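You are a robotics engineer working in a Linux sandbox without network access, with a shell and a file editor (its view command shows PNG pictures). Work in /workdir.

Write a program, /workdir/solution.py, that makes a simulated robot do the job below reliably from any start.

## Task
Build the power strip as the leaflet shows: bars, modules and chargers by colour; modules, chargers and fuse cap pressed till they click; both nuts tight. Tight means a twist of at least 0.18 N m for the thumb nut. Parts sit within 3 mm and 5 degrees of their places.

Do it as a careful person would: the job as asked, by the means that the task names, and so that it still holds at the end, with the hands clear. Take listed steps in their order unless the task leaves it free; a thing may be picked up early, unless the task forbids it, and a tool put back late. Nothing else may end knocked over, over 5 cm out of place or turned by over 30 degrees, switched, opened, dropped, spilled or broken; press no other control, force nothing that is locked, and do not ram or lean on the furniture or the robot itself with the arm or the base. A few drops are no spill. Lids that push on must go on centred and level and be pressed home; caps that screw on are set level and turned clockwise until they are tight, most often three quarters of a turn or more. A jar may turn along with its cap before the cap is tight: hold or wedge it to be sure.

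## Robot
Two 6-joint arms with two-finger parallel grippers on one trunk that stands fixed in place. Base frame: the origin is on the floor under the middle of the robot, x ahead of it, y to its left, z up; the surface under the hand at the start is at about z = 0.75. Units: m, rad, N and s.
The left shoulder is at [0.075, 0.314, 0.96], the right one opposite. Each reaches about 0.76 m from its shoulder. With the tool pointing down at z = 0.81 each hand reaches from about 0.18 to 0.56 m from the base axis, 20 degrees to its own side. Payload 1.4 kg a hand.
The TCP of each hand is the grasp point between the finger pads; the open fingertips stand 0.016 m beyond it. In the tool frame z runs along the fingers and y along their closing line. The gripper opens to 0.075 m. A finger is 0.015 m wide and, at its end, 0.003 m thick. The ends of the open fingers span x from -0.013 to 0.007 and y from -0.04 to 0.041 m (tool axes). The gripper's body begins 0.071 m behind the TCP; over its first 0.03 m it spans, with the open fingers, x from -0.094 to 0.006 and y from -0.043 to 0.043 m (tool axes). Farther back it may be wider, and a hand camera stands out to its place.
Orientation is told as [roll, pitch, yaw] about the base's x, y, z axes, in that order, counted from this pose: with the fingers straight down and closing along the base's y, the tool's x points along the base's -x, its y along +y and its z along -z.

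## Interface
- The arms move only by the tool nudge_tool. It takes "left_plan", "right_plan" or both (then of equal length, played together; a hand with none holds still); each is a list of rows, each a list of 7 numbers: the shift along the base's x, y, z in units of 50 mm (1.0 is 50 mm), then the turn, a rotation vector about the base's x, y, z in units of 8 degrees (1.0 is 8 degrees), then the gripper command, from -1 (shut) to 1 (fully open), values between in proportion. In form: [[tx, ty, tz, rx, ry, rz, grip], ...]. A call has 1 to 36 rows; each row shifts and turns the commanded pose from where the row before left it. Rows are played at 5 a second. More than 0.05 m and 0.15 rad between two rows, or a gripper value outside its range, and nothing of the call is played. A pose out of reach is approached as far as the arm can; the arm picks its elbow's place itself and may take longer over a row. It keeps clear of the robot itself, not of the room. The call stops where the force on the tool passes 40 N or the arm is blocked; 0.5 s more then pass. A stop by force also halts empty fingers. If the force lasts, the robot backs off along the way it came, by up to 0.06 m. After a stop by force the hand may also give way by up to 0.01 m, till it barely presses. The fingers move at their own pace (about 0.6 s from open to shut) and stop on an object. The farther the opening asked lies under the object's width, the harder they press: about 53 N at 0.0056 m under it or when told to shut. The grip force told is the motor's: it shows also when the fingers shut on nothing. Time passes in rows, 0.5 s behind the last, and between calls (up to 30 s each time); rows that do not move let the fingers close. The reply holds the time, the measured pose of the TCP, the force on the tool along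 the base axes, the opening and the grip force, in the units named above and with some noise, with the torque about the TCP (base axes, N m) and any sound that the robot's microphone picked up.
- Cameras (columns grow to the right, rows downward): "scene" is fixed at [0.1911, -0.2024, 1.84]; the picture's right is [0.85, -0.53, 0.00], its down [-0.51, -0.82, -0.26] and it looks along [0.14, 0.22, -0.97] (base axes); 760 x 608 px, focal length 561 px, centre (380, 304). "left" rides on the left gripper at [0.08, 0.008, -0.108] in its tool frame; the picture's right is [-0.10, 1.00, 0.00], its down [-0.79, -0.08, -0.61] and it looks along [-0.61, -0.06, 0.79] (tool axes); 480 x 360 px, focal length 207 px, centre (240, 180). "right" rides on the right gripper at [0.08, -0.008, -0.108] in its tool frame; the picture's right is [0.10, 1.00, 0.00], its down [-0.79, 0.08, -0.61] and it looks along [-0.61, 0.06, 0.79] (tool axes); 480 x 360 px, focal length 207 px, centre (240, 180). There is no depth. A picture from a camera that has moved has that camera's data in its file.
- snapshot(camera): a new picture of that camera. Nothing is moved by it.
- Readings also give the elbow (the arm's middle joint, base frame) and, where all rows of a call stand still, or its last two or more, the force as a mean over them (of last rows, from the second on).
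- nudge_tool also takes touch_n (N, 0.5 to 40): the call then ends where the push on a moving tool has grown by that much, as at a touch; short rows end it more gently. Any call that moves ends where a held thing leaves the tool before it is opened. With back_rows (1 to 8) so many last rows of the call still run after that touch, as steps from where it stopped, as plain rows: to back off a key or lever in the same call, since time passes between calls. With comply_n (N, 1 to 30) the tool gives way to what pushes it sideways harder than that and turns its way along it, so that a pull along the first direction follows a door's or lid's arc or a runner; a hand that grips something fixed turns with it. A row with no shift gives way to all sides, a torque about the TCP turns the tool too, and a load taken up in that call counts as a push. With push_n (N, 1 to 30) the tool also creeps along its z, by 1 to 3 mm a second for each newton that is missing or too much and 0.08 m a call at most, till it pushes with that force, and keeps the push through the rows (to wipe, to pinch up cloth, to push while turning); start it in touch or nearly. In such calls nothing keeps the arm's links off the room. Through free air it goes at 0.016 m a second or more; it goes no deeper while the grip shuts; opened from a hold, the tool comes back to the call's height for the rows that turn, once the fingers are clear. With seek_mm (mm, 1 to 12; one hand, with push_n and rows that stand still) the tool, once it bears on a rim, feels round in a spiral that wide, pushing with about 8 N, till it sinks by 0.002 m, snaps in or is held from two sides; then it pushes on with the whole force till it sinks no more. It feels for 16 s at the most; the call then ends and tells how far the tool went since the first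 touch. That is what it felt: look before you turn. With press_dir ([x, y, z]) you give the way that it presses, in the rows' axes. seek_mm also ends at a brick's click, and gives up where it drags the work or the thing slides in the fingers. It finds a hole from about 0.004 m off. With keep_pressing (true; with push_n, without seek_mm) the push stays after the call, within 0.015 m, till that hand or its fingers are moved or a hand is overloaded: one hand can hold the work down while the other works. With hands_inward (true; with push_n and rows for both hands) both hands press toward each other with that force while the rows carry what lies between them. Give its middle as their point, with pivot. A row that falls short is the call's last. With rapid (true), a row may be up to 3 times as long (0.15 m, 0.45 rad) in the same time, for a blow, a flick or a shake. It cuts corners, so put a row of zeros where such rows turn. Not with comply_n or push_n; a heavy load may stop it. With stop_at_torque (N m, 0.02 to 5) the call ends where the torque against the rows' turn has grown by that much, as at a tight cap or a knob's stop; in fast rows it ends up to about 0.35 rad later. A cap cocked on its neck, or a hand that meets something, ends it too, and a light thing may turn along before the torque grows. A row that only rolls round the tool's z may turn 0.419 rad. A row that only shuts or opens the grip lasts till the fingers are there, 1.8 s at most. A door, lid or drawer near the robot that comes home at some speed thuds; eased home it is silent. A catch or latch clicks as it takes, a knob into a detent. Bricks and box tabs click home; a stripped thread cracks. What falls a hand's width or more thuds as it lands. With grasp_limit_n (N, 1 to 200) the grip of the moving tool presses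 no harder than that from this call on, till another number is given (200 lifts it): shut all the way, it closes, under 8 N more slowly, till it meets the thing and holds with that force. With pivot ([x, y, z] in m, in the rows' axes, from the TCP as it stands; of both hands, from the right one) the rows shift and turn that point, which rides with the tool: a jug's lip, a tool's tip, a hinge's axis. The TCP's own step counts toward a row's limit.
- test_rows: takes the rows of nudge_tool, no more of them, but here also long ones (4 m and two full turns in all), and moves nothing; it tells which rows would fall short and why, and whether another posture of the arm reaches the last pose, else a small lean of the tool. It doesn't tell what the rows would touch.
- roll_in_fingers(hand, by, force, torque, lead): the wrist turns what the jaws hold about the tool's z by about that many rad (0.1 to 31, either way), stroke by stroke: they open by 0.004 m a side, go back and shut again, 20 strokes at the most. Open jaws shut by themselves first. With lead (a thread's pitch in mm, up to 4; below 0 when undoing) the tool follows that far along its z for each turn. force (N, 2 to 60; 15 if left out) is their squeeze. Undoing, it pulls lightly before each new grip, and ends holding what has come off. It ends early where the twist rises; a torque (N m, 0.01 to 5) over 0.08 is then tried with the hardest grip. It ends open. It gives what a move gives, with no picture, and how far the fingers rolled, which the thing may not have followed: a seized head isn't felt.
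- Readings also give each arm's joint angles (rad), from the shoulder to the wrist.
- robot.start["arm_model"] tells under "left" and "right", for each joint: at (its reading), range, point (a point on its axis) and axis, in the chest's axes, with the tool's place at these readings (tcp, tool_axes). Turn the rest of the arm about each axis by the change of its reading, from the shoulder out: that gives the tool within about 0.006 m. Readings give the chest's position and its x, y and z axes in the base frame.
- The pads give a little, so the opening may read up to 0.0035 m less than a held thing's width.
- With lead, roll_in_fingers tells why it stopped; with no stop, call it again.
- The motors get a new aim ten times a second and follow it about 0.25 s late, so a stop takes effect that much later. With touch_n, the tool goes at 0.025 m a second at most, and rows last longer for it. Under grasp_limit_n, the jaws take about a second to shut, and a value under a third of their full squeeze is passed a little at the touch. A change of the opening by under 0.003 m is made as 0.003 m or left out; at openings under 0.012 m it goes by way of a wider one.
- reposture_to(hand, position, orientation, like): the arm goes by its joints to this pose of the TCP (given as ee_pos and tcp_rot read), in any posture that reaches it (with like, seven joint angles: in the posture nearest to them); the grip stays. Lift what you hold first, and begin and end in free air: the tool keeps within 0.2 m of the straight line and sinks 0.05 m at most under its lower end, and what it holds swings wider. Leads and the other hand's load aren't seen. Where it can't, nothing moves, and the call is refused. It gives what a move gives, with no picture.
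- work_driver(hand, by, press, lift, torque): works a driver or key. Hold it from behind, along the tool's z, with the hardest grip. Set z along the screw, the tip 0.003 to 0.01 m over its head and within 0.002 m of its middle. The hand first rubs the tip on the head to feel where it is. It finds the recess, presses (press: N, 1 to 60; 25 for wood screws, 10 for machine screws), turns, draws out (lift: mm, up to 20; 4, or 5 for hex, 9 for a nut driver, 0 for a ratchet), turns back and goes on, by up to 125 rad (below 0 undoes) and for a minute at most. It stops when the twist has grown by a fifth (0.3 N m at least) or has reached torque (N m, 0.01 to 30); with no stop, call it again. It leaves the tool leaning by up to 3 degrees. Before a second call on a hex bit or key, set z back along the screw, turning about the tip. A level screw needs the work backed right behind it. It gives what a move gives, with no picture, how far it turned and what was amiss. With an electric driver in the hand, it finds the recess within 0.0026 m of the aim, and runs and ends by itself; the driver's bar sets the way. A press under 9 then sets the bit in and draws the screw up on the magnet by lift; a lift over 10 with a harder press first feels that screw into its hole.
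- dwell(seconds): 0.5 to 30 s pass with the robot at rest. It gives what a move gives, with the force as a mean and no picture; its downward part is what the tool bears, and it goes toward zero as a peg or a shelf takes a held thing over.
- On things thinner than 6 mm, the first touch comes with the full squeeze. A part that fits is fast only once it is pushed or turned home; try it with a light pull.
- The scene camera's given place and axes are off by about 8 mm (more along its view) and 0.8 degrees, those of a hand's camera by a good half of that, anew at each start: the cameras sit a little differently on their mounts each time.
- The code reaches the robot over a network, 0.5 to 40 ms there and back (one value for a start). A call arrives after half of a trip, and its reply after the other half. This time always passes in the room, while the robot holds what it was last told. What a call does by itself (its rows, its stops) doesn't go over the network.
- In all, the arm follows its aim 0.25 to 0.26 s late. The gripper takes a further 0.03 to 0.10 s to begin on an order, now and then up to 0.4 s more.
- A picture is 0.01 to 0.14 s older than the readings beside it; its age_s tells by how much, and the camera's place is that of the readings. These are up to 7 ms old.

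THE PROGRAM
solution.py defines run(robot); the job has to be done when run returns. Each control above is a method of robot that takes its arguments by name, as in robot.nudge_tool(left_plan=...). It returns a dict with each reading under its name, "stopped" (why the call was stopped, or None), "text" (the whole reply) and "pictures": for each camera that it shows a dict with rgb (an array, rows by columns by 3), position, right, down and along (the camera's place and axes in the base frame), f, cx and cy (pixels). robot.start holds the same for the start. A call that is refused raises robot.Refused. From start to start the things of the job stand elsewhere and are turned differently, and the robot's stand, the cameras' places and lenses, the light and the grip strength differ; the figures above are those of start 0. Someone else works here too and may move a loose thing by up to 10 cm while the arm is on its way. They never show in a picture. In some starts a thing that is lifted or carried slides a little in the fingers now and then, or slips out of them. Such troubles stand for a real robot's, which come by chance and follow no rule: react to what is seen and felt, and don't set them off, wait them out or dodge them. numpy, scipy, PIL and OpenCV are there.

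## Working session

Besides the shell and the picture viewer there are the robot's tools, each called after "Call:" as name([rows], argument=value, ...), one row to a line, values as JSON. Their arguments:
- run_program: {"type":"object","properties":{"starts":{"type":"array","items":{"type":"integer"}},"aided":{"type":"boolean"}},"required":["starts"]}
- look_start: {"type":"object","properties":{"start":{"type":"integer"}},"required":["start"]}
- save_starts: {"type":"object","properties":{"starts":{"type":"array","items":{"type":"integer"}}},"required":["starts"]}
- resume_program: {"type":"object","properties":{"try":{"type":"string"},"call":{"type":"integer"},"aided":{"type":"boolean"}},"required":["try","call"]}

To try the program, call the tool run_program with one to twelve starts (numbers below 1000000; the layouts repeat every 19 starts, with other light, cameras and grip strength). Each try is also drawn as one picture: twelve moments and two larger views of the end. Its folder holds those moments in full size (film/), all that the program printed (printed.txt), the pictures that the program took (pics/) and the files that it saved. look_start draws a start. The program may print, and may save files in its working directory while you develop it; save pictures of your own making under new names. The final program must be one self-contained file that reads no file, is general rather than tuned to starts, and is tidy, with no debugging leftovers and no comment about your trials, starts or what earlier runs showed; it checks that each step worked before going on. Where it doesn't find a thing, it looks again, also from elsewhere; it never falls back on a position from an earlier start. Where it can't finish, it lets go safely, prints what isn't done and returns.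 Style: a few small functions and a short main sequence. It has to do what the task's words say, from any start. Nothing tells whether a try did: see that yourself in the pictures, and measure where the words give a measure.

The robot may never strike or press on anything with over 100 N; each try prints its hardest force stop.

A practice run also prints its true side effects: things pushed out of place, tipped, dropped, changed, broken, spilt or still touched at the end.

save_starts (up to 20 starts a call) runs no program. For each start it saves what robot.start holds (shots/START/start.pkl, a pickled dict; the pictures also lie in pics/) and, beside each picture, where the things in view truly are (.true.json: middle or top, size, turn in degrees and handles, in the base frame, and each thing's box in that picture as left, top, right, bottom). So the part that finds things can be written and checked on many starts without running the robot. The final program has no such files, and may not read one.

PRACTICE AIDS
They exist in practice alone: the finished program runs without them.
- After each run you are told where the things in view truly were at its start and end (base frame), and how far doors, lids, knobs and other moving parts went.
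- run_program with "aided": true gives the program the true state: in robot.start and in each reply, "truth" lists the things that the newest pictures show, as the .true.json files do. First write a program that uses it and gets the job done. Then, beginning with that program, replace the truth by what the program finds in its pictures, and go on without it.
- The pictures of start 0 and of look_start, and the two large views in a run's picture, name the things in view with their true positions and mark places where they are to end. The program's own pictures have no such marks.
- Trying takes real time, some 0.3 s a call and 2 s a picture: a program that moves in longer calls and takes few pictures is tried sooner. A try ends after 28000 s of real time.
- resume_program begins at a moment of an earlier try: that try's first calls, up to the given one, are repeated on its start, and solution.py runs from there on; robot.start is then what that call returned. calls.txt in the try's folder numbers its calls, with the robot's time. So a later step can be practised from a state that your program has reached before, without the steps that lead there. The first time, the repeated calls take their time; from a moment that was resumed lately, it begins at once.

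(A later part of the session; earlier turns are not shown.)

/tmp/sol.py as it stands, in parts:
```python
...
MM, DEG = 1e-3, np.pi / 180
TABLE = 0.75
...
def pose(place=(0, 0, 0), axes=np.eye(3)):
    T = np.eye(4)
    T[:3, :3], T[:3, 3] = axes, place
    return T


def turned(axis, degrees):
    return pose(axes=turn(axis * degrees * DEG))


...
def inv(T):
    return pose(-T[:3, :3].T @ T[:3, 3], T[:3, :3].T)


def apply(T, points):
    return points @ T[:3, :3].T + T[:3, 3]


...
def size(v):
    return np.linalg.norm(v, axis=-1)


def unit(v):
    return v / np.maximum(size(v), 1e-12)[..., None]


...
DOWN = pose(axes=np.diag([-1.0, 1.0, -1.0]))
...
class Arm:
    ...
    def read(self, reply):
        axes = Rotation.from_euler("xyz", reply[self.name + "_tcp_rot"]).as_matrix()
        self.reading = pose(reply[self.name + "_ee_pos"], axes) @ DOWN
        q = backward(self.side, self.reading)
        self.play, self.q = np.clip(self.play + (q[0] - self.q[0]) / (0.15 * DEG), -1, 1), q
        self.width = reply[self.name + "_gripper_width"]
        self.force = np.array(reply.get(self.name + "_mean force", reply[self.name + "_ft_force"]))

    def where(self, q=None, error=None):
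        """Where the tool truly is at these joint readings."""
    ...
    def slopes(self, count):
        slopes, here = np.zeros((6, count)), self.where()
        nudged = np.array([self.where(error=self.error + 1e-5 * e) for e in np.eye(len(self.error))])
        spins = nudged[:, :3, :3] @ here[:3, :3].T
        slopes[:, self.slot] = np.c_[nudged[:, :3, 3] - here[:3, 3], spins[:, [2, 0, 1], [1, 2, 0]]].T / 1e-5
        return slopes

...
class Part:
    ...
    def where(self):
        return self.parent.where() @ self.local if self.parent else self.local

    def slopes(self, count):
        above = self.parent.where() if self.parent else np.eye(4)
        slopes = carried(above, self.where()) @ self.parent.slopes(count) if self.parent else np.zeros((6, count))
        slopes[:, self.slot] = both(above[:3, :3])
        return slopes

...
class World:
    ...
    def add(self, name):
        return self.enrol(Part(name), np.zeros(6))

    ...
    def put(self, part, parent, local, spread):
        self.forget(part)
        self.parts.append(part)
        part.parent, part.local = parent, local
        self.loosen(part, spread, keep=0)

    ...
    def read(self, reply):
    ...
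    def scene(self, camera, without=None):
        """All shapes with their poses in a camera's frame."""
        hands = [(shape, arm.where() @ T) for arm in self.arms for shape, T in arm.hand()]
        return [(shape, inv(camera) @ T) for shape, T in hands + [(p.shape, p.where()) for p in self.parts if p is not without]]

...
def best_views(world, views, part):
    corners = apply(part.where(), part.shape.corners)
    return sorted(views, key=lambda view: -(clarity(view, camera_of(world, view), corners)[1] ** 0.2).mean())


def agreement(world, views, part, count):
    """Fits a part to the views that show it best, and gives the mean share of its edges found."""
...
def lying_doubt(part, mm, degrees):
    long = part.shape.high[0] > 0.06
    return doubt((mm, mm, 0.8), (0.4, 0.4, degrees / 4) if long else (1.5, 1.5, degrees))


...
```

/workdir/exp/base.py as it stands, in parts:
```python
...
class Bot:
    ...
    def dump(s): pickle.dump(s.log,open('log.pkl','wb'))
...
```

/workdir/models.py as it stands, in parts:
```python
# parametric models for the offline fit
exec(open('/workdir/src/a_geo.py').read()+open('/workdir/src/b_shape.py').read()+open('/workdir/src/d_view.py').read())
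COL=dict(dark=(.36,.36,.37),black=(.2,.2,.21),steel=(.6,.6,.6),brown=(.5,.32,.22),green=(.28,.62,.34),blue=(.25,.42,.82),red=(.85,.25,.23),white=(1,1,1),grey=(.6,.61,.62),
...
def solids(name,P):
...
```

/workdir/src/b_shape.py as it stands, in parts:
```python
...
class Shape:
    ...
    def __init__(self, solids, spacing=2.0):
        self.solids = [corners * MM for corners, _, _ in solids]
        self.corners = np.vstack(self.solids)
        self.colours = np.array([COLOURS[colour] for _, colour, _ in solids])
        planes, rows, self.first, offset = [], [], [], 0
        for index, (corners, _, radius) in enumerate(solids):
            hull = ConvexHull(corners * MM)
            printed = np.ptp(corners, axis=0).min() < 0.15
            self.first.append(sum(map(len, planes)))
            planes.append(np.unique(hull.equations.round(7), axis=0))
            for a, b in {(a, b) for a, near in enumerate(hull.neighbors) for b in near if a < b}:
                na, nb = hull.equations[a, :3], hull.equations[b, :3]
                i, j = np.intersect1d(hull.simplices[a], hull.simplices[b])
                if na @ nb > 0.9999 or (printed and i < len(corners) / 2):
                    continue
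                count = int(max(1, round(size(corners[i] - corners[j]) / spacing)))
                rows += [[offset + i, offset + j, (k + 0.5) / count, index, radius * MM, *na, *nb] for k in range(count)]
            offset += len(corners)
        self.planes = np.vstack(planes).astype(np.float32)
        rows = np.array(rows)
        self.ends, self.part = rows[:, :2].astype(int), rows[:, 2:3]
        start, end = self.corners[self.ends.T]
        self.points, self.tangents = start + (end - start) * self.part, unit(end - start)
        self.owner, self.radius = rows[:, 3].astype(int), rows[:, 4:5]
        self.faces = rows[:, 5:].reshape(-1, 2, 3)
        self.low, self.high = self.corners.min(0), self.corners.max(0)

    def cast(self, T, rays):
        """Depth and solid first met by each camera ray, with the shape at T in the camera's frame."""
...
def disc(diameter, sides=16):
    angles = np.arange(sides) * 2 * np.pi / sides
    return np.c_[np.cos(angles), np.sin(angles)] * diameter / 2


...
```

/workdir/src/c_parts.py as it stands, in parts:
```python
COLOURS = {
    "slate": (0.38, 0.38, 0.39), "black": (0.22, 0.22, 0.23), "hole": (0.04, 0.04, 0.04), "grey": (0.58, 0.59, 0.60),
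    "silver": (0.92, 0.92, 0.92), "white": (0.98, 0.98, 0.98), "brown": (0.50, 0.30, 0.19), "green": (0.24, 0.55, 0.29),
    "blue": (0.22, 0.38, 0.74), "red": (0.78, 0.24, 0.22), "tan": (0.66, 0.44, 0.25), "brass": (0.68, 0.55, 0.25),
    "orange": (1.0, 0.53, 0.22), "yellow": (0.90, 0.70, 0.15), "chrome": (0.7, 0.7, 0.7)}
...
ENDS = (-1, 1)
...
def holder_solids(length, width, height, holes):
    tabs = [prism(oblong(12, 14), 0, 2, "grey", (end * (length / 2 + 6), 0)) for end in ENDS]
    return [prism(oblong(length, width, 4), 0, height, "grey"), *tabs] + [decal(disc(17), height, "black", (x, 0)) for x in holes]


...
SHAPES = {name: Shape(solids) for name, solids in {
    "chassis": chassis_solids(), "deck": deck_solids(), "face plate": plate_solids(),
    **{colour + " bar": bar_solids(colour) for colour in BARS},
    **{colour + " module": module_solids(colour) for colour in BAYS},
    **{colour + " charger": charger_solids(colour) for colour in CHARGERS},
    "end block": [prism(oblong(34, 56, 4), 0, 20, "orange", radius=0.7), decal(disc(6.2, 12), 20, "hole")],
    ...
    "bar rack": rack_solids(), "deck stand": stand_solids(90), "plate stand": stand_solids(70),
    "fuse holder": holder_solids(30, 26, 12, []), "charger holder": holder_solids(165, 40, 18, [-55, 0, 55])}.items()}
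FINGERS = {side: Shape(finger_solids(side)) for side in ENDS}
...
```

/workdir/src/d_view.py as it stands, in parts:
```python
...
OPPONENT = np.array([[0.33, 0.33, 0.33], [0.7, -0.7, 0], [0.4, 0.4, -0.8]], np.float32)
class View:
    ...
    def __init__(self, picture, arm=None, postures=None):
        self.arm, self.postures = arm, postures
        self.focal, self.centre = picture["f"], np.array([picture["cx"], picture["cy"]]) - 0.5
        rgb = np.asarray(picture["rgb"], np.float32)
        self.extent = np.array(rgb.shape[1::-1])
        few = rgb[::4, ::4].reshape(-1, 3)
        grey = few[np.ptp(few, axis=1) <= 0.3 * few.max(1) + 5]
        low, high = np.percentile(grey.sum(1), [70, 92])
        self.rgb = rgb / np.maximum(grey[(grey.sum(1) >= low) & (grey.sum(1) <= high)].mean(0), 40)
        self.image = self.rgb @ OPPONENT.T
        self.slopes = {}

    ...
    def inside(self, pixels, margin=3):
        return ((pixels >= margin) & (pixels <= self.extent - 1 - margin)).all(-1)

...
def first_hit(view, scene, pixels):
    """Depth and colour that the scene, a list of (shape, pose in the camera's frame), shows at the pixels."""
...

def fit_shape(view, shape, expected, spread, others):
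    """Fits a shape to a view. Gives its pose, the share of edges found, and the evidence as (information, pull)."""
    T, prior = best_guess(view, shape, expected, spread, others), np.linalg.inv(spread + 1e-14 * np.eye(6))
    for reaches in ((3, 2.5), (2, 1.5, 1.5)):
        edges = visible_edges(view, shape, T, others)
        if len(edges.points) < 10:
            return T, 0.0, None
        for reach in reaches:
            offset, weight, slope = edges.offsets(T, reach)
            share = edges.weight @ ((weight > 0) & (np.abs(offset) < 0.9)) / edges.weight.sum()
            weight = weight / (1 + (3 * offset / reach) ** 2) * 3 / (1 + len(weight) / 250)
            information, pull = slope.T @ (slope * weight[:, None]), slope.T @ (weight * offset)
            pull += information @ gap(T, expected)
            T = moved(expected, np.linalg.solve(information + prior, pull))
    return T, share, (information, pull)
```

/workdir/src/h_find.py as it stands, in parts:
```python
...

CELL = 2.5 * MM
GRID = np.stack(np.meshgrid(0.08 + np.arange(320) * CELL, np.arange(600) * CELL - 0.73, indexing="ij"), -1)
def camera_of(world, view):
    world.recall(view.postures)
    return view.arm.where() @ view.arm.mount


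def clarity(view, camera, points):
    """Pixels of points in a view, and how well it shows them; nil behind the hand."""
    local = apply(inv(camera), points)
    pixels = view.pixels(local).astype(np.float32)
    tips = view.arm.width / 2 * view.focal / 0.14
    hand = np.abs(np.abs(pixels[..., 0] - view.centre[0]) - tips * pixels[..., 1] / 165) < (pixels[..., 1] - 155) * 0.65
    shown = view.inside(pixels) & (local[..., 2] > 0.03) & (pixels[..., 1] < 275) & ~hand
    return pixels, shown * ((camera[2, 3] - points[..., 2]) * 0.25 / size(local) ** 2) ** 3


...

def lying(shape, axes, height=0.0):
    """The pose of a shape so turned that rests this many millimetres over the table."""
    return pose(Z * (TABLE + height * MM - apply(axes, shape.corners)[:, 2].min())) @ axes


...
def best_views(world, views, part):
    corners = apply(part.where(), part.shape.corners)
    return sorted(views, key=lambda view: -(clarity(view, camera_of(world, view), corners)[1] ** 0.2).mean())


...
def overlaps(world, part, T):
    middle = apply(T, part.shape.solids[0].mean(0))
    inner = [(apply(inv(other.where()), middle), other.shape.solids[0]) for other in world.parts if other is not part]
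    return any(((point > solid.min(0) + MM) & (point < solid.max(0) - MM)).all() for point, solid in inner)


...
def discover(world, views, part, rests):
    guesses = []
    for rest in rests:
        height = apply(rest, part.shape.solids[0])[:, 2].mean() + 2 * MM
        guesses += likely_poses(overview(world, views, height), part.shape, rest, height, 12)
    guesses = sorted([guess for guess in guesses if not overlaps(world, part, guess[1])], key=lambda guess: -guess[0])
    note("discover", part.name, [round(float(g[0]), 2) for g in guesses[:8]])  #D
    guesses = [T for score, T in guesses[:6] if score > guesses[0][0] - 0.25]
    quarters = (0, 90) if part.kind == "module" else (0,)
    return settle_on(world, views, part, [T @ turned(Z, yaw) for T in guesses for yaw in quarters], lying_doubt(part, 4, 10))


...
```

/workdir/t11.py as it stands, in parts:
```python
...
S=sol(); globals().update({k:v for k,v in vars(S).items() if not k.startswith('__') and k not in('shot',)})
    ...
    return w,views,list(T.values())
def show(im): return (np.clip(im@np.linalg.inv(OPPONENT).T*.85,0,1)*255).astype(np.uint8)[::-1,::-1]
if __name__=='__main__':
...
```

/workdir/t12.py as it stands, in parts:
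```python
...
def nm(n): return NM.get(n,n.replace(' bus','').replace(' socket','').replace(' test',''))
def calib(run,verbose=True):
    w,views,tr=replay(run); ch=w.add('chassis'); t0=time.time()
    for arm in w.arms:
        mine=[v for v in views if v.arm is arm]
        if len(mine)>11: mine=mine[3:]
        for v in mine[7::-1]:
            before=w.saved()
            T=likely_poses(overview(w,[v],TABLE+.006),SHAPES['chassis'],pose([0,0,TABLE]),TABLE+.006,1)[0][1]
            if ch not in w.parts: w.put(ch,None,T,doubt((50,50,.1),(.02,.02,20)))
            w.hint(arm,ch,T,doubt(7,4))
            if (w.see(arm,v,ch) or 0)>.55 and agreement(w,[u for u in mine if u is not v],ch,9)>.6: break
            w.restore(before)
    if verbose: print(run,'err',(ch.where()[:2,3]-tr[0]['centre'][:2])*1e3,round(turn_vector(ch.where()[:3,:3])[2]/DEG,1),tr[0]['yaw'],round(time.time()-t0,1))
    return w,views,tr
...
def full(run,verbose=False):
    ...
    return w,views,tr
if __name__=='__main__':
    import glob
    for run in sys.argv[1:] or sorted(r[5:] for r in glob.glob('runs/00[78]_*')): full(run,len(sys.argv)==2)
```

View /workdir/v/a.png

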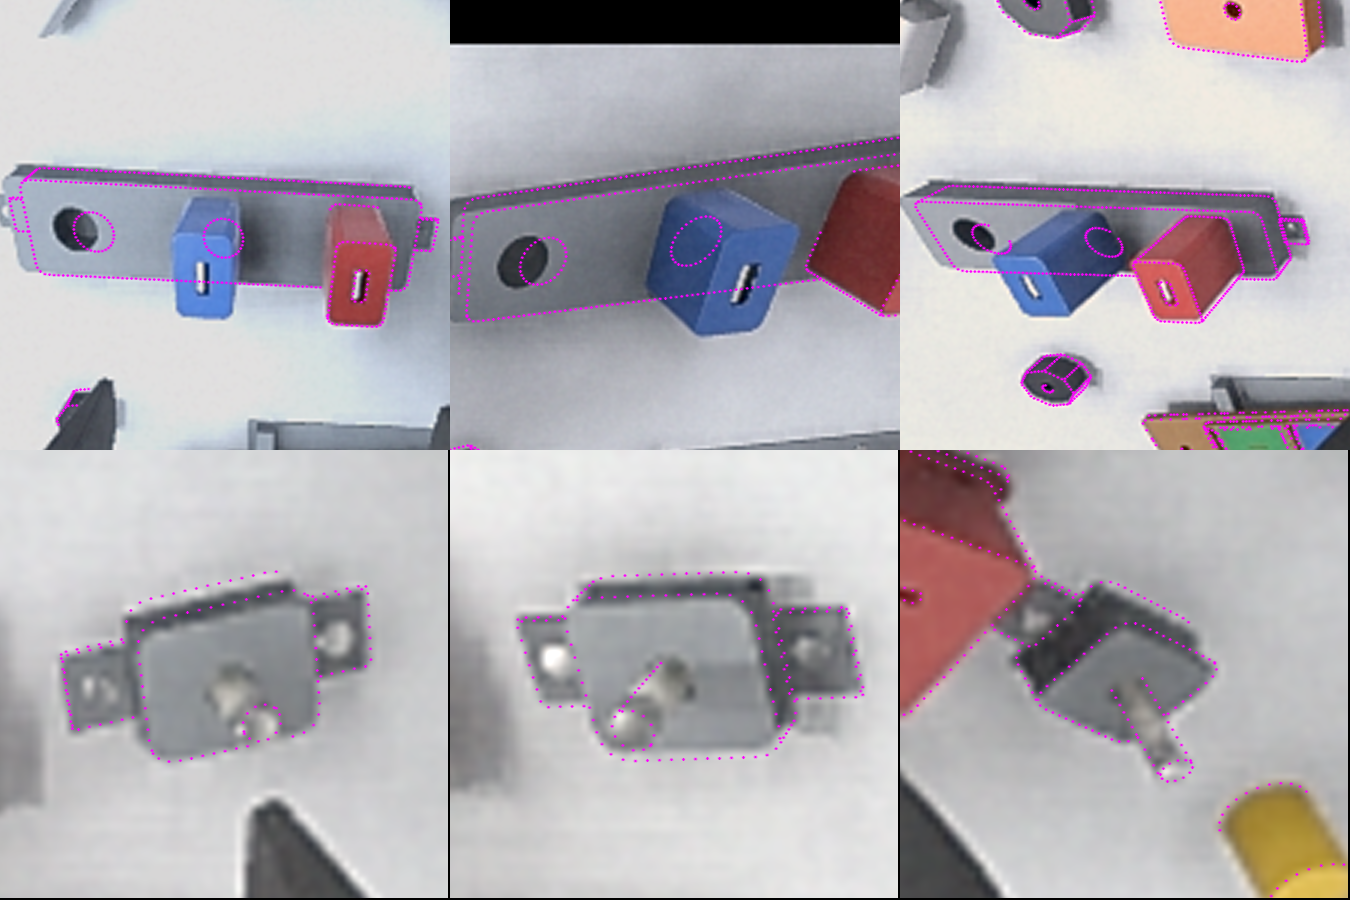

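```bash
cd /workdir && python3 - <<'E'
p='src/h_find.py'; s=open(p).read()
a=s.index('def clarity'); b=s.index('def lying(')
s=s[:a]+'''def unhidden(view):
    """A soft mask of what the hand leaves free in a view."""
    pixels = np.stack(np.meshgrid(*[np.arange(2, count, 4) for count in view.extent]), -1)
    hand = [(shape, inv(view.arm.mount) @ T) for shape, T in view.arm.hand()]
    free = (first_hit(view, hand, pixels.reshape(-1, 2))[0].reshape(pixels.shape[:2]) > 8) & (pixels[..., 1] < 285)
    room = cv2.distanceTransform(np.pad(cv2.erode(np.uint8(free), np.ones((5, 5))), 1), cv2.DIST_L2, 3)[1:-1, 1:-1]
    return cv2.resize(np.clip((room - 1) / 5, 0, 1) ** 2, tuple(view.extent))


def clarity(world, view, points):
    """Pixels of a grid of points in a view, and how well it shows them."""
    camera = camera_of(world, view)
    if view.free is None:
        view.free = unhidden(view)
    local = apply(np.float32(inv(camera)), np.float32(points))
    pixels = np.float32(view.pixels(local))
    shown = cv2.remap(view.free, pixels, None, cv2.INTER_LINEAR) * (local[..., 2] > 0.03)
    return pixels, np.float32(shown * np.maximum((camera[2, 3] - points[..., 2]) * 0.25 / (local ** 2).sum(-1), 0) ** 3)


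def outlined(image):
    """The picture with the strength of its sharp edges as a further channel."""
    slope = np.hypot(*[cv2.Sobel(image[..., 0], -1, k, 1 - k) for k in (0, 1)]) / 4
    return np.dstack([image, 0.45 * np.tanh(np.maximum(slope - 0.02, 0) * 8)])


def overview(world, views, height):
    """The views laid onto a level plane; blank where none shows it."""
    points = np.dstack([GRID, np.full(GRID.shape[:2], height)])
    total, weights = np.float32([BLANK, 0, 0, 0]) * 1e-3, 1e-3
    for view in views:
        pixels, weight = clarity(world, view, points)
        total = total + outlined(cv2.remap(view.image, pixels, None, cv2.INTER_LINEAR)) * weight[..., None]
        weights = weights + weight[..., None]
    return np.float32(total / weights)


def stamp(shape, rest, height):
    """How a resting shape shows in an overview, with a rim of table, and a weight for each cell as last channel."""
    reach = int(size(apply(rest, shape.corners)[:, :2]).max() / CELL) + 8
    cells = np.stack(np.meshgrid(*[np.arange(-reach, reach + 0.1, 0.5) * CELL] * 2, indexing="ij"), -1)
    layers = []
    for slope in disc(0.8, 6):
        eye = pose([*slope, height + 1]) @ DOWN
        rays = apply(inv(eye), np.c_[cells.reshape(-1, 2), np.full(cells[..., 0].size, height)])
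        depth, solid = [a.reshape(cells.shape[:2]) for a in shape.cast(inv(eye) @ rest, rays)]
        level = np.minimum(*[np.abs(depth - np.roll(depth, step, (0, 1))) for step in ENDS]) < 0.1 * MM
        colours = np.where(depth[..., None] < 9, shape.colours[solid] * (0.7 + 0.3 * level[..., None]), BLANK)
        layer = cv2.GaussianBlur(np.float32(np.dstack([colours @ OPPONENT.T, depth < 9])), (0, 0), 0.8)[::2, ::2]
        layers.append(np.dstack([outlined(layer[..., :3]), layer[..., 3]]))
    image = np.mean(layers, 0)
    image[..., -1] += cv2.dilate(np.float32(image[..., -1] > 0.4), np.ones((9, 9))) * 0.5
    return image


def likely_poses(world, views, shape, rest, count):
    """The poses at which the views look most like the resting shape, each after its score."""
    levels = apply(rest, shape.body)[:, 2]
    height = levels.max() - (0.5 if np.ptp(shape.body, axis=0)[1] < 5 * MM else 0.1) * np.ptp(levels)
    image, pattern = overview(world, views, height), stamp(shape, rest, height)
    middle = len(pattern) // 2
    symmetric = np.abs(pattern - pattern[::-1, ::-1])[..., :3].max() < 0.1
    best, best_yaw = np.zeros((2, *image.shape[:2]), np.float32)
    spectra = fft.rfft2(np.roll([*cv2.split(image), (image ** 2).sum(2)], middle, (1, 2)))
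    for yaw in np.arange(0, 180 if symmetric else 360, np.clip(240 / middle, 3, 15)):
        spin = cv2.getRotationMatrix2D((middle, middle), yaw, 1)
        *wanted, weight = [cv2.warpAffine(channel, spin, channel.shape) for channel in cv2.split(pattern)]
        weight /= weight.sum()
        wanted -= (wanted * weight).sum((1, 2), keepdims=True)
        means = fft.irfft2(spectra * fft.rfft2(weight, best.shape).conj())
        match = fft.irfft2((spectra[:-1] * fft.rfft2(wanted * weight, best.shape).conj()).sum(0))
        score = 2 * match / (means[-1] - (means[:-1] ** 2).sum(0) + (weight * wanted ** 2).sum())
        best_yaw[score > best], best = yaw, np.maximum(best, score)
    peaks = np.argwhere(best == cv2.dilate(best, np.ones((9, 9))))
    peaks = peaks[np.argsort(-best[tuple(peaks.T)])[:count]]
    return [(best[i, j], pose([*GRID[i, j], 0]) @ turned(Z, best_yaw[i, j]) @ rest) for i, j in peaks]


'''+s[b:]
s=s.replace("CELL = 2.5 * MM","CELL, BLANK = 2.5 * MM, 0.85")
s=s.replace("-(clarity(view, camera_of(world, view), corners)[1] ** 0.2).mean()","-(clarity(world, view, corners[None])[1] ** 0.2).mean()")
s=s.replace("shape.solids[0]","shape.body")
s=s.replace('''    guesses = []
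    for rest in rests:
        height = apply(rest, part.shape.body)[:, 2].mean() + 2 * MM
        guesses += likely_poses(overview(world, views, height), part.shape, rest, height, 12)
''','''    guesses = [guess for rest in rests for guess in likely_poses(world, views, part.shape, rest, 20)]
''')
s=s.replace("(point > solid.min(0) + MM) & (point < solid.max(0) - MM)","(point > solid.min(0) - margin) & (point < solid.max(0) + margin)").replace("    middle = apply(T, part.shape.body.mean(0))","    middle, margin = apply(T, part.shape.body.mean(0)), np.ptp(part.shape.body, axis=0).min() / 3")
open(p,'w').write(s)
p='src/b_shape.py'; s=open(p).read()
s=s.replace("        self.corners = np.vstack(self.solids)\n","        self.corners, self.body = np.vstack(self.solids), max(self.solids, key=lambda solid: np.ptp(solid, axis=0).prod())\n")
open(p,'w').write(s)
p='src/d_view.py'; s=open(p).read()
s=s.replace("self.arm, self.postures = arm, postures","self.arm, self.postures, self.free = arm, postures, None")
s=s.replace('''def fit_shape(''','''def colour_fit(view, shape, T, others):
    """The share of a shape's pixels that have its colours; the worst among those colours that cover much of it."""
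    random = np.random.default_rng(3)
    inner = shape.body.min(0) + np.ptp(shape.body, axis=0) * random.uniform(0.1, 0.9, (250, 3))
    pixels = view.pixels(apply(T, inner))
    pixels = pixels[view.inside(pixels)]
    depth, solid = shape.cast(T, view.rays(pixels))
    shown = depth < first_hit(view, others, pixels)[0]
    seen, wanted = view.rgb[tuple(pixels[shown].round().astype(int).T[::-1])] + 0.06, shape.colours[solid[shown]] + 0.06
    light = size(seen) / size(wanted)
    alike = ((size(unit(seen) - unit(wanted)) < 0.19) & (light > 0.35) & (light < 1.9)) | (wanted == np.add(COLOURS["chrome"], 0.06)).all(1)
    groups = [alike[wanted[:, 0] == red] for red in np.unique(wanted[:, 0])]
    return min([group.mean() for group in groups if len(group) > max(15, len(alike) / 5)], default=1.0)


def fit_shape(''')
s=s.replace("    return T, share, (information, pull)","    return T, share * min(1.0, 0.3 + 1.4 * colour_fit(view, shape, T, others)), (information, pull)")
open(p,'w').write(s)
p='src/c_parts.py'; s=open(p).read()
s=s.replace("holder_solids(165, 40, 18, [-55, 0, 55])","holder_solids(172, 40, 18, [-56, 0, 56])")
open(p,'w').write(s)
s=open('t12.py').read()
s=s.replace("likely_poses(overview(w,[v],TABLE+.006),SHAPES['chassis'],pose([0,0,TABLE]),TABLE+.006,1)","likely_poses(w,[v],SHAPES['chassis'],pose([0,0,TABLE]),1)")
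open('t12.py','w').write(s)
s=open('t11.py').read()
s=s.replace("np.clip(im@","np.clip(im[...,:3]@")
open('t11.py','w').write(s)
E
export OMP_NUM_THREADS=1 OPENBLAS_NUM_THREADS=1; python3 t12.py 008_start25 & python3 t12.py 008_start37 > /tmp/o2; wait; cat /tmp/o2
```

```text
008_start25 err [-4.5  3.6] -86.6 -87.0 9.2
  MISSING bar rack [[0.38, 0.35, 0.35, 0.34]] [0.29, 0.3, 0.39, 0.48, 0.36, 0.31] 2.7
  off [-5.7  3.7] 47
   deck [ 559.2 -144.4  767. ] [ 2.2 -0.4  1. ] 0 [[0.78, 0.34, 0.33, 0.32]] [0.7] 4.1
   face plate [321.5  14.4 763.9] [-1.5 -0.6 -0.1] 0 [[0.4, 0.25, 0.18, 0.17]] [0.89, 0.72, 0.72, 0.14, 0.12, 0.12] 3.7
   red module [449.  286.  763.4] [-3.   1.  -0.6] 1 [[0.77, 0.63, 0.63, 0.57]] [0.87, 0.77, 0.1, 0.12, 0.2, 0.19, 0.23, 0.29, 0.22, 0.23] 1.8
   blue module [284.7 272.3 763.9] [-4.3 -0.7 -0.1] 0 [[0.79, 0.58, 0.57, 0.46]] [0.83, 0.72, 0.23, 0.21, 0.23, 0.23] 1.3
   green module [303.2 506.5 764.2] [-4.8  0.5  0.2] 1 [[0.8, 0.67, 0.55, 0.51]] [0.83, 0.66, 0.21, 0.21, 0.05, 0.04] 1.4
   black module [351.5 341.8 765.5] [-4.5  0.8 -0.5] 0 [[0.87, 0.56, 0.56, 0.56]] [0.81, 0.67] 1.0
   grey module [384.5 265.  765.6] [-3.5 -0.   0.6] 0 [[0.71, 0.59, 0.55, 0.45]] [0.75, 0.52, 0.04, 0.05, 0.28, 0.18] 1.4
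   end block [ 455.9 -488.1  759.6] [ 4.9 -3.1 -0.4] 1 [[0.87, 0.85, 0.45, 0.35]] [0.99, 0.71] 0.8
   end block [ 306.2 -224.2  760.1] [ 1.2 -1.2  0.1] 0 [[0.87, 0.45, 0.35, 0.33]] [0.71] 0.8
   brown bar [546.4 213.7 760.3] [ 0.4  1.7 -0.7] 1 [[0.73, 0.66, 0.59, 0.57]] [0.21, 0.09, 0.54, 0.1, 0.27, 0.08] 3.1
   green bar [605.9 213.2 760.6] [-0.1  2.2  1.6] 1 [[0.75, 0.67, 0.56, 0.54]] [0.23, 0.06, 0.89, 0.12, 0.1, 0.13] 3.1
   blue bar [612.2 209.  751.5] [99.2 -1.  -9.5] -1 [[0.69, 0.55, 0.55, 0.54]] [0.07, 0.11, 0.65, 0.12, 0.12, 0.18] 3.3
   fuse cap [460.2 438.7 761.6] None 0 [[0.85, 0.51, 0.49, 0.42]] [0.93] 0.7
   red charger [ 421.  -258.8  781.4] None 0 [[0.67, 0.6, 0.57, 0.54]] [0.7, 0.24, 0.31, 0.13, 0.08, 0.15] 2.2
   blue charger [ 423.7 -317.3  781.8] None 0 [[0.59, 0.56, 0.55, 0.55]] [0.06, 0.06, 0.09, 0.67, 0.14, 0.18] 2.0
   charger holder [ 422.9 -317.3  759.3] None 0 [[0.48, 0.4, 0.36, 0.36]] [0.88, 0.12, 0.2, 0.2, 0.12, 0.24] 2.0
   thumb nut [ 311.6 -305.8  758. ] [ 1.6 -1.8 -0. ] 0 [[0.89, 0.87, 0.62, 0.59]] [0.86, 0.85] 0.8
   thumb nut [ 533.2 -382.3  758.4] [ 4.2 -2.3  0.4] 0 [[0.87, 0.62, 0.59, 0.5]] [0.85, 0.28] 0.8
   fuse holder [443.9 358.5 755.7] None 0 [[0.69, 0.57, 0.53, 0.52]] [0.83, 0.36, 0.03, 0.45, 0.08, 0.02] 1.4
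   deck stand [ 206.2 -229.9  755.8] None 0 [[0.42, 0.42, 0.39, 0.39]] [0.59, 0.45, 0.59, 0.42, 0.4, 0.46] 2.2
   plate stand [ 209.7 -103.5  756. ] None 0 [[0.49, 0.45, 0.43, 0.43]] [0.58, 0.56, 0.54, 0.47, 0.46, 0.56] 2.4
   white module [332.  429.  764.2] [-4.   0.   0.2] 0 [[0.62, 0.38, 0.36, 0.35]] [0.83, 0.64, 0.23, 0.29] 1.2
   white charger [ 325.3 -375.8  760.9] None 0 [[0.62, 0.61, 0.56, 0.56]] [0.35, 0.34, 0.37, 0.42, 0.72, 0.26] 2.4
008_start37 err [ 8.4 -0.2] -86.8 -87.0 8.8
  MISSING brown bar [[0.7, 0.7, 0.69, 0.69]] [0.15, 0.15, 0.28, 0.1, 0.2, 0.11] 2.9
  MISSING green bar [[0.75, 0.72, 0.71, 0.7]] [0.34, 0.12, 0.1, 0.1, 0.11, 0.12] 2.9
  MISSING deck stand [[0.46, 0.45, 0.44, 0.44]] [0.24, 0.25, 0.24, 0.26, 0.3, 0.26] 1.9
  MISSING plate stand [[0.48, 0.48, 0.48, 0.47]] [0.24, 0.27, 0.28, 0.27, 0.25, 0.24] 1.7
  off [11.1  0.7] 45
   deck [ 666.5 -227.5  767.5] [ 1.5 -0.5  1.5] 0 [[0.81, 0.38, 0.34, 0.33]] [0.74] 4.2
   face plate [413.  -70.5 763.5] [-1.  -0.5 -0.5] 0 [[0.36, 0.19, 0.19, 0.18]] [0.87, 0.69, 0.72, 0.12, 0.15, 0.16] 3.8
   red module [534.2 218.5 763.2] [-2.8  1.5 -0.8] 0 [[0.77, 0.66, 0.66, 0.48]] [0.8, 0.69, 0.17, 0.16, 0.15, 0.15] 1.3
   blue module [373.9 166.6 763.3] [-3.1 -1.4 -0.7] 1 [[0.75, 0.48, 0.48, 0.48]] [0.65, 0.59] 0.9
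   green module [511.4 465.2 764.3] [-6.6  2.2  0.3] 1 [[0.71, 0.65, 0.59, 0.54]] [0.84, 0.66, 0.84, 0.7, 0.2, 0.2, 0.2, 0.2, 0.08, 0.06, 0.2, 0.2] 2.2
   black module [504.6 360.2 765.9] [-5.4  2.2 -0.1] 1 [[0.73, 0.6, 0.55, 0.53]] [0.82, 0.68, 0.35, 0.34, 0.24, 0.25, 0.23, 0.25, 0.33, 0.31, 0.25, 0.22] 2.3
   grey module [395.9 241.8 765.5] [-5.1 -1.2  0.5] 1 [[0.75, 0.56, 0.46, 0.44]] [0.87, 0.63, 0.04, 0.05] 1.1
   end block [ 408.7 -460.6  760.2] [ 1.7 -2.6  0.2] 1 [[0.89, 0.88, 0.38, 0.37]] [0.95, 0.94] 0.8
   end block [ 400.4 -337.1  759.5] [ 1.4 -3.1 -0.5] 1 [[0.88, 0.38, 0.37, 0.37]] [0.94] 0.7
   blue bar [ 696.2 -202.7  760. ] [  83.2 -362.7   -1. ] -6 [[0.73, 0.73, 0.72, 0.69]] [0.1, 0.1, 0.09, 0.1, 0.19, 0.95] 2.9
   fuse cap [421.2 391.8 761.6] [-5.8  0.8 -0.4] 0 [[0.87, 0.59, 0.54, 0.54]] [0.97] 0.6
   red charger [ 521.1 -308.8  781.3] None 0 [[0.58, 0.55, 0.53, 0.51]] [0.7, 0.15, 0.32, 0.34, 0.2, 0.16] 2.2
   blue charger [ 523.8 -367.7  782.1] None 0 [[0.54, 0.54, 0.52, 0.52]] [0.59, 0.12, 0.21, 0.14, 0.15, 0.26] 2.0
   charger holder [ 522.6 -367.4  760. ] None 0 [[0.38, 0.37, 0.37, 0.36]] [0.12, 0.25, 0.23, 0.19, 0.84, 0.19] 1.8
   thumb nut [ 577.1 -329.   758.2] [ 3.1 -2.   0.2] 0 [[0.8, 0.76, 0.62, 0.62]] [0.89, 0.85, 0.29, 0.11] 0.9
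   thumb nut [ 491.5 -254.8  758.2] [ 1.5 -1.8  0.2] 0 [[0.76, 0.62, 0.61, 0.53]] [0.85, 0.29, 0.11, 0.12, 0.12, 0.12] 1.1
   fuse holder [543.8 309.1 755.8] None 0 [[0.66, 0.55, 0.54, 0.5]] [0.81, 0.44, 0.45, 0.25, 0.4, 0.26] 1.4
   bar rack [643.3 165.  753.9] None 0 [[0.48, 0.44, 0.43, 0.42]] [0.76, 0.2, 0.21, 0.18, 0.18, 0.23] 2.4
   white module [365.8 318.3 764.2] [-6.2 -1.7  0.2] 1 [[0.73, 0.35, 0.34, 0.34]] [0.85, 0.65] 0.8
   white charger [ 540.7 -515.5  761.1] [ 3.7 -3.5  0.1] 0 [[0.51, 0.5, 0.5, 0.5]] [0.86, 0.38, 0.35, 0.46, 0.39, 0.32] 2.4
```

```bash
cd /workdir && cat > t14.py <<'E'
from t12 import *
import glob,collections
from multiprocessing import Pool
S.colour_fit=lambda *a:1.0
def truthworld(run):
    w,views,tr=calib(run,False); off=w.parts[0].where()[:2,3]-tr[0]['centre'][:2]
    for t in tr[1:]:
        n=nm(t['name'])
        if n not in SHAPES or n=='fuse' or 'charger' in n: continue
        p=w.add(n); R=turned(Z,t['yaw'])@(turned(X,90) if p.kind=='bar' and t['centre'][2]<.755 else np.eye(4))
        w.put(p,None,pose(np.array(t['centre'])+[*off,0])@R@pose(-(p.shape.low+p.shape.high)/2),lying_doubt(p,4,4))
    for p in sorted(w.parts[1:],key=lambda p:p.kind=='bar'): agreement(w,views,p,4)
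    for v in views: v.slopes.clear()
    pickle.dump((w,views,tr),open(f'/tmp/t_{run}.pkl','wb'))
    out=[]
    for p in w.parts:
        for v in best_views(w,views,p)[:3]:
            C=camera_of(w,v); T=inv(C)@p.where(); shape=p.shape
            inner=shape.body.min(0)+np.ptp(shape.body,axis=0)*np.random.uniform(.1,.9,(600,3)); px=v.pixels(apply(T,inner)); px=px[v.inside(px)]
            d,so=shape.cast(T,v.rays(px)); ok=d<first_hit(v,w.scene(C,p),px)[0]
            seen=v.rgb[tuple(px[ok].round().astype(int).T[::-1])]; want=shape.colours[so[ok]]
            for cn,c in COLOURS.items():
                m=(want==c).all(1)
                if m.sum()>25: out.append((p.name,cn,np.median(seen[m],0),np.mean(size(unit(seen[m]+.06)-unit(np.add(c,.06)))<.19)))
    return out
if __name__=='__main__':
    D=collections.defaultdict(list)
    for o in Pool(2).map(truthworld,sorted(r[5:] for r in glob.glob('runs/00[78]_*'))):
        for a,b,c,f in o: D[a,b].append([*c,f])
    np.set_printoptions(precision=2)
    for k,v in sorted(D.items()):
        v=np.array(v); c=v[:,:3]; l=size(c+.06)/size(np.add(COLOURS[k[1]],.06))
        print(k,len(v),np.median(c,0),'light',np.percentile(l,[2,50,98]),'ok',np.percentile(v[:,3],[2,50]))
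E
export OMP_NUM_THREADS=1 OPENBLAS_NUM_THREADS=1; time python3 t14.py
```

```text
('black module', 'black') 39 [0.26 0.27 0.28] light [1.02 1.16 1.6 ] ok [1. 1.]
('black module', 'grey') 35 [0.75 0.75 0.75] light [1.01 1.24 1.54] ok [1. 1.]
('black module', 'hole') 18 [0.03 0.04 0.04] light [0.68 0.98 1.97] ok [1. 1.]
('blue bar', 'blue') 39 [0.2  0.28 0.45] light [0.55 0.7  0.94] ok [0.06 0.66]
('blue bar', 'brass') 39 [0.5  0.45 0.4 ] light [0.6  0.88 1.17] ok [0.05 0.31]
('blue module', 'blue') 39 [0.31 0.48 0.83] light [1.   1.16 1.43] ok [0.12 1.  ]
('blue module', 'hole') 6 [0.17 0.26 0.47] light [3.02 3.79 5.49] ok [0. 0.]
('brown bar', 'brass') 39 [0.46 0.38 0.23] light [0.49 0.74 1.04] ok [0.68 0.97]
('brown bar', 'brown') 39 [0.21 0.16 0.13] light [0.41 0.55 0.79] ok [0.04 0.71]
('chassis', 'black') 28 [0.23 0.24 0.25] light [0.46 1.05 1.66] ok [0.77 0.92]
('chassis', 'blue') 39 [0.36 0.51 0.79] light [0.88 1.18 1.61] ok [0.08 0.84]
('chassis', 'brown') 39 [0.55 0.41 0.35] light [0.91 1.21 1.75] ok [0.05 0.63]
('chassis', 'green') 38 [0.39 0.67 0.46] light [0.95 1.32 1.87] ok [0.3  0.87]
('chassis', 'slate') 39 [0.44 0.46 0.48] light [0.88 1.17 1.61] ok [0.95 0.98]
('deck', 'black') 35 [0.24 0.24 0.24] light [0.89 1.04 1.41] ok [0.86 0.97]
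('deck', 'blue') 38 [0.28 0.46 0.83] light [0.8  1.14 1.32] ok [0.74 0.9 ]
('deck', 'green') 37 [0.32 0.66 0.4 ] light [0.94 1.24 1.45] ok [0.79 0.93]
('deck', 'grey') 38 [0.62 0.63 0.64] light [0.78 1.06 1.22] ok [0.99 1.  ]
('deck', 'red') 37 [0.9  0.31 0.27] light [0.78 1.15 1.32] ok [0.84 0.97]
('deck', 'tan') 39 [0.53 0.4  0.29] light [0.68 0.89 1.06] ok [0.57 0.76]
('deck', 'white') 39 [1.11 1.1  1.07] light [0.79 1.11 1.27] ok [1. 1.]
('end block', 'hole') 1 [0.52 0.21 0.02] light [3.74 3.74 3.74] ok [0. 0.]
('end block', 'orange') 78 [1.1  0.68 0.36] light [0.83 1.17 1.37] ok [0.07 1.  ]
('face plate', 'silver') 37 [0.95 0.97 1.  ] light [0.76 1.06 1.24] ok [1. 1.]
('fuse cap', 'yellow') 6 [0.91 0.75 0.27] light [1.03 1.05 1.26] ok [0.93 0.95]
('green bar', 'brass') 39 [0.49 0.5  0.29] light [0.64 0.86 1.12] ok [0.27 0.71]
('green bar', 'green') 39 [0.21 0.38 0.24] light [0.62 0.78 1.26] ok [0.6  0.87]
('green module', 'green') 38 [0.33 0.65 0.4 ] light [0.87 1.22 1.4 ] ok [0.99 1.  ]
('green module', 'hole') 33 [0.01 0.15 0.06] light [0.99 1.4  3.14] ok [0.   0.21]
('grey module', 'grey') 39 [0.62 0.63 0.65] light [0.8  1.07 1.28] ok [0.94 0.98]
('grey module', 'red') 39 [0.95 0.37 0.35] light [1.   1.21 2.03] ok [0.06 0.83]
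('red module', 'hole') 4 [0.64 0.18 0.16] light [3.81 4.47 5.51] ok [0. 0.]
('red module', 'red') 39 [0.92 0.34 0.32] light [0.97 1.19 1.74] ok [0.13 0.98]
('thumb nut', 'black') 63 [0.29 0.29 0.31] light [0.8  1.26 1.98] ok [0.81 1.  ]
('thumb nut', 'hole') 44 [0.06 0.07 0.08] light [0.6  1.35 2.35] ok [0.6 1. ]
('white module', 'hole') 5 [0.76 0.77 0.78] light [6.37 8.32 9.59] ok [1. 1.]
('white module', 'white') 39 [1.09 1.08 1.08] light [0.84 1.1  1.25] ok [1. 1.]
real	1m58.531s
user	3m25.731s
sys	0m12.192s
```

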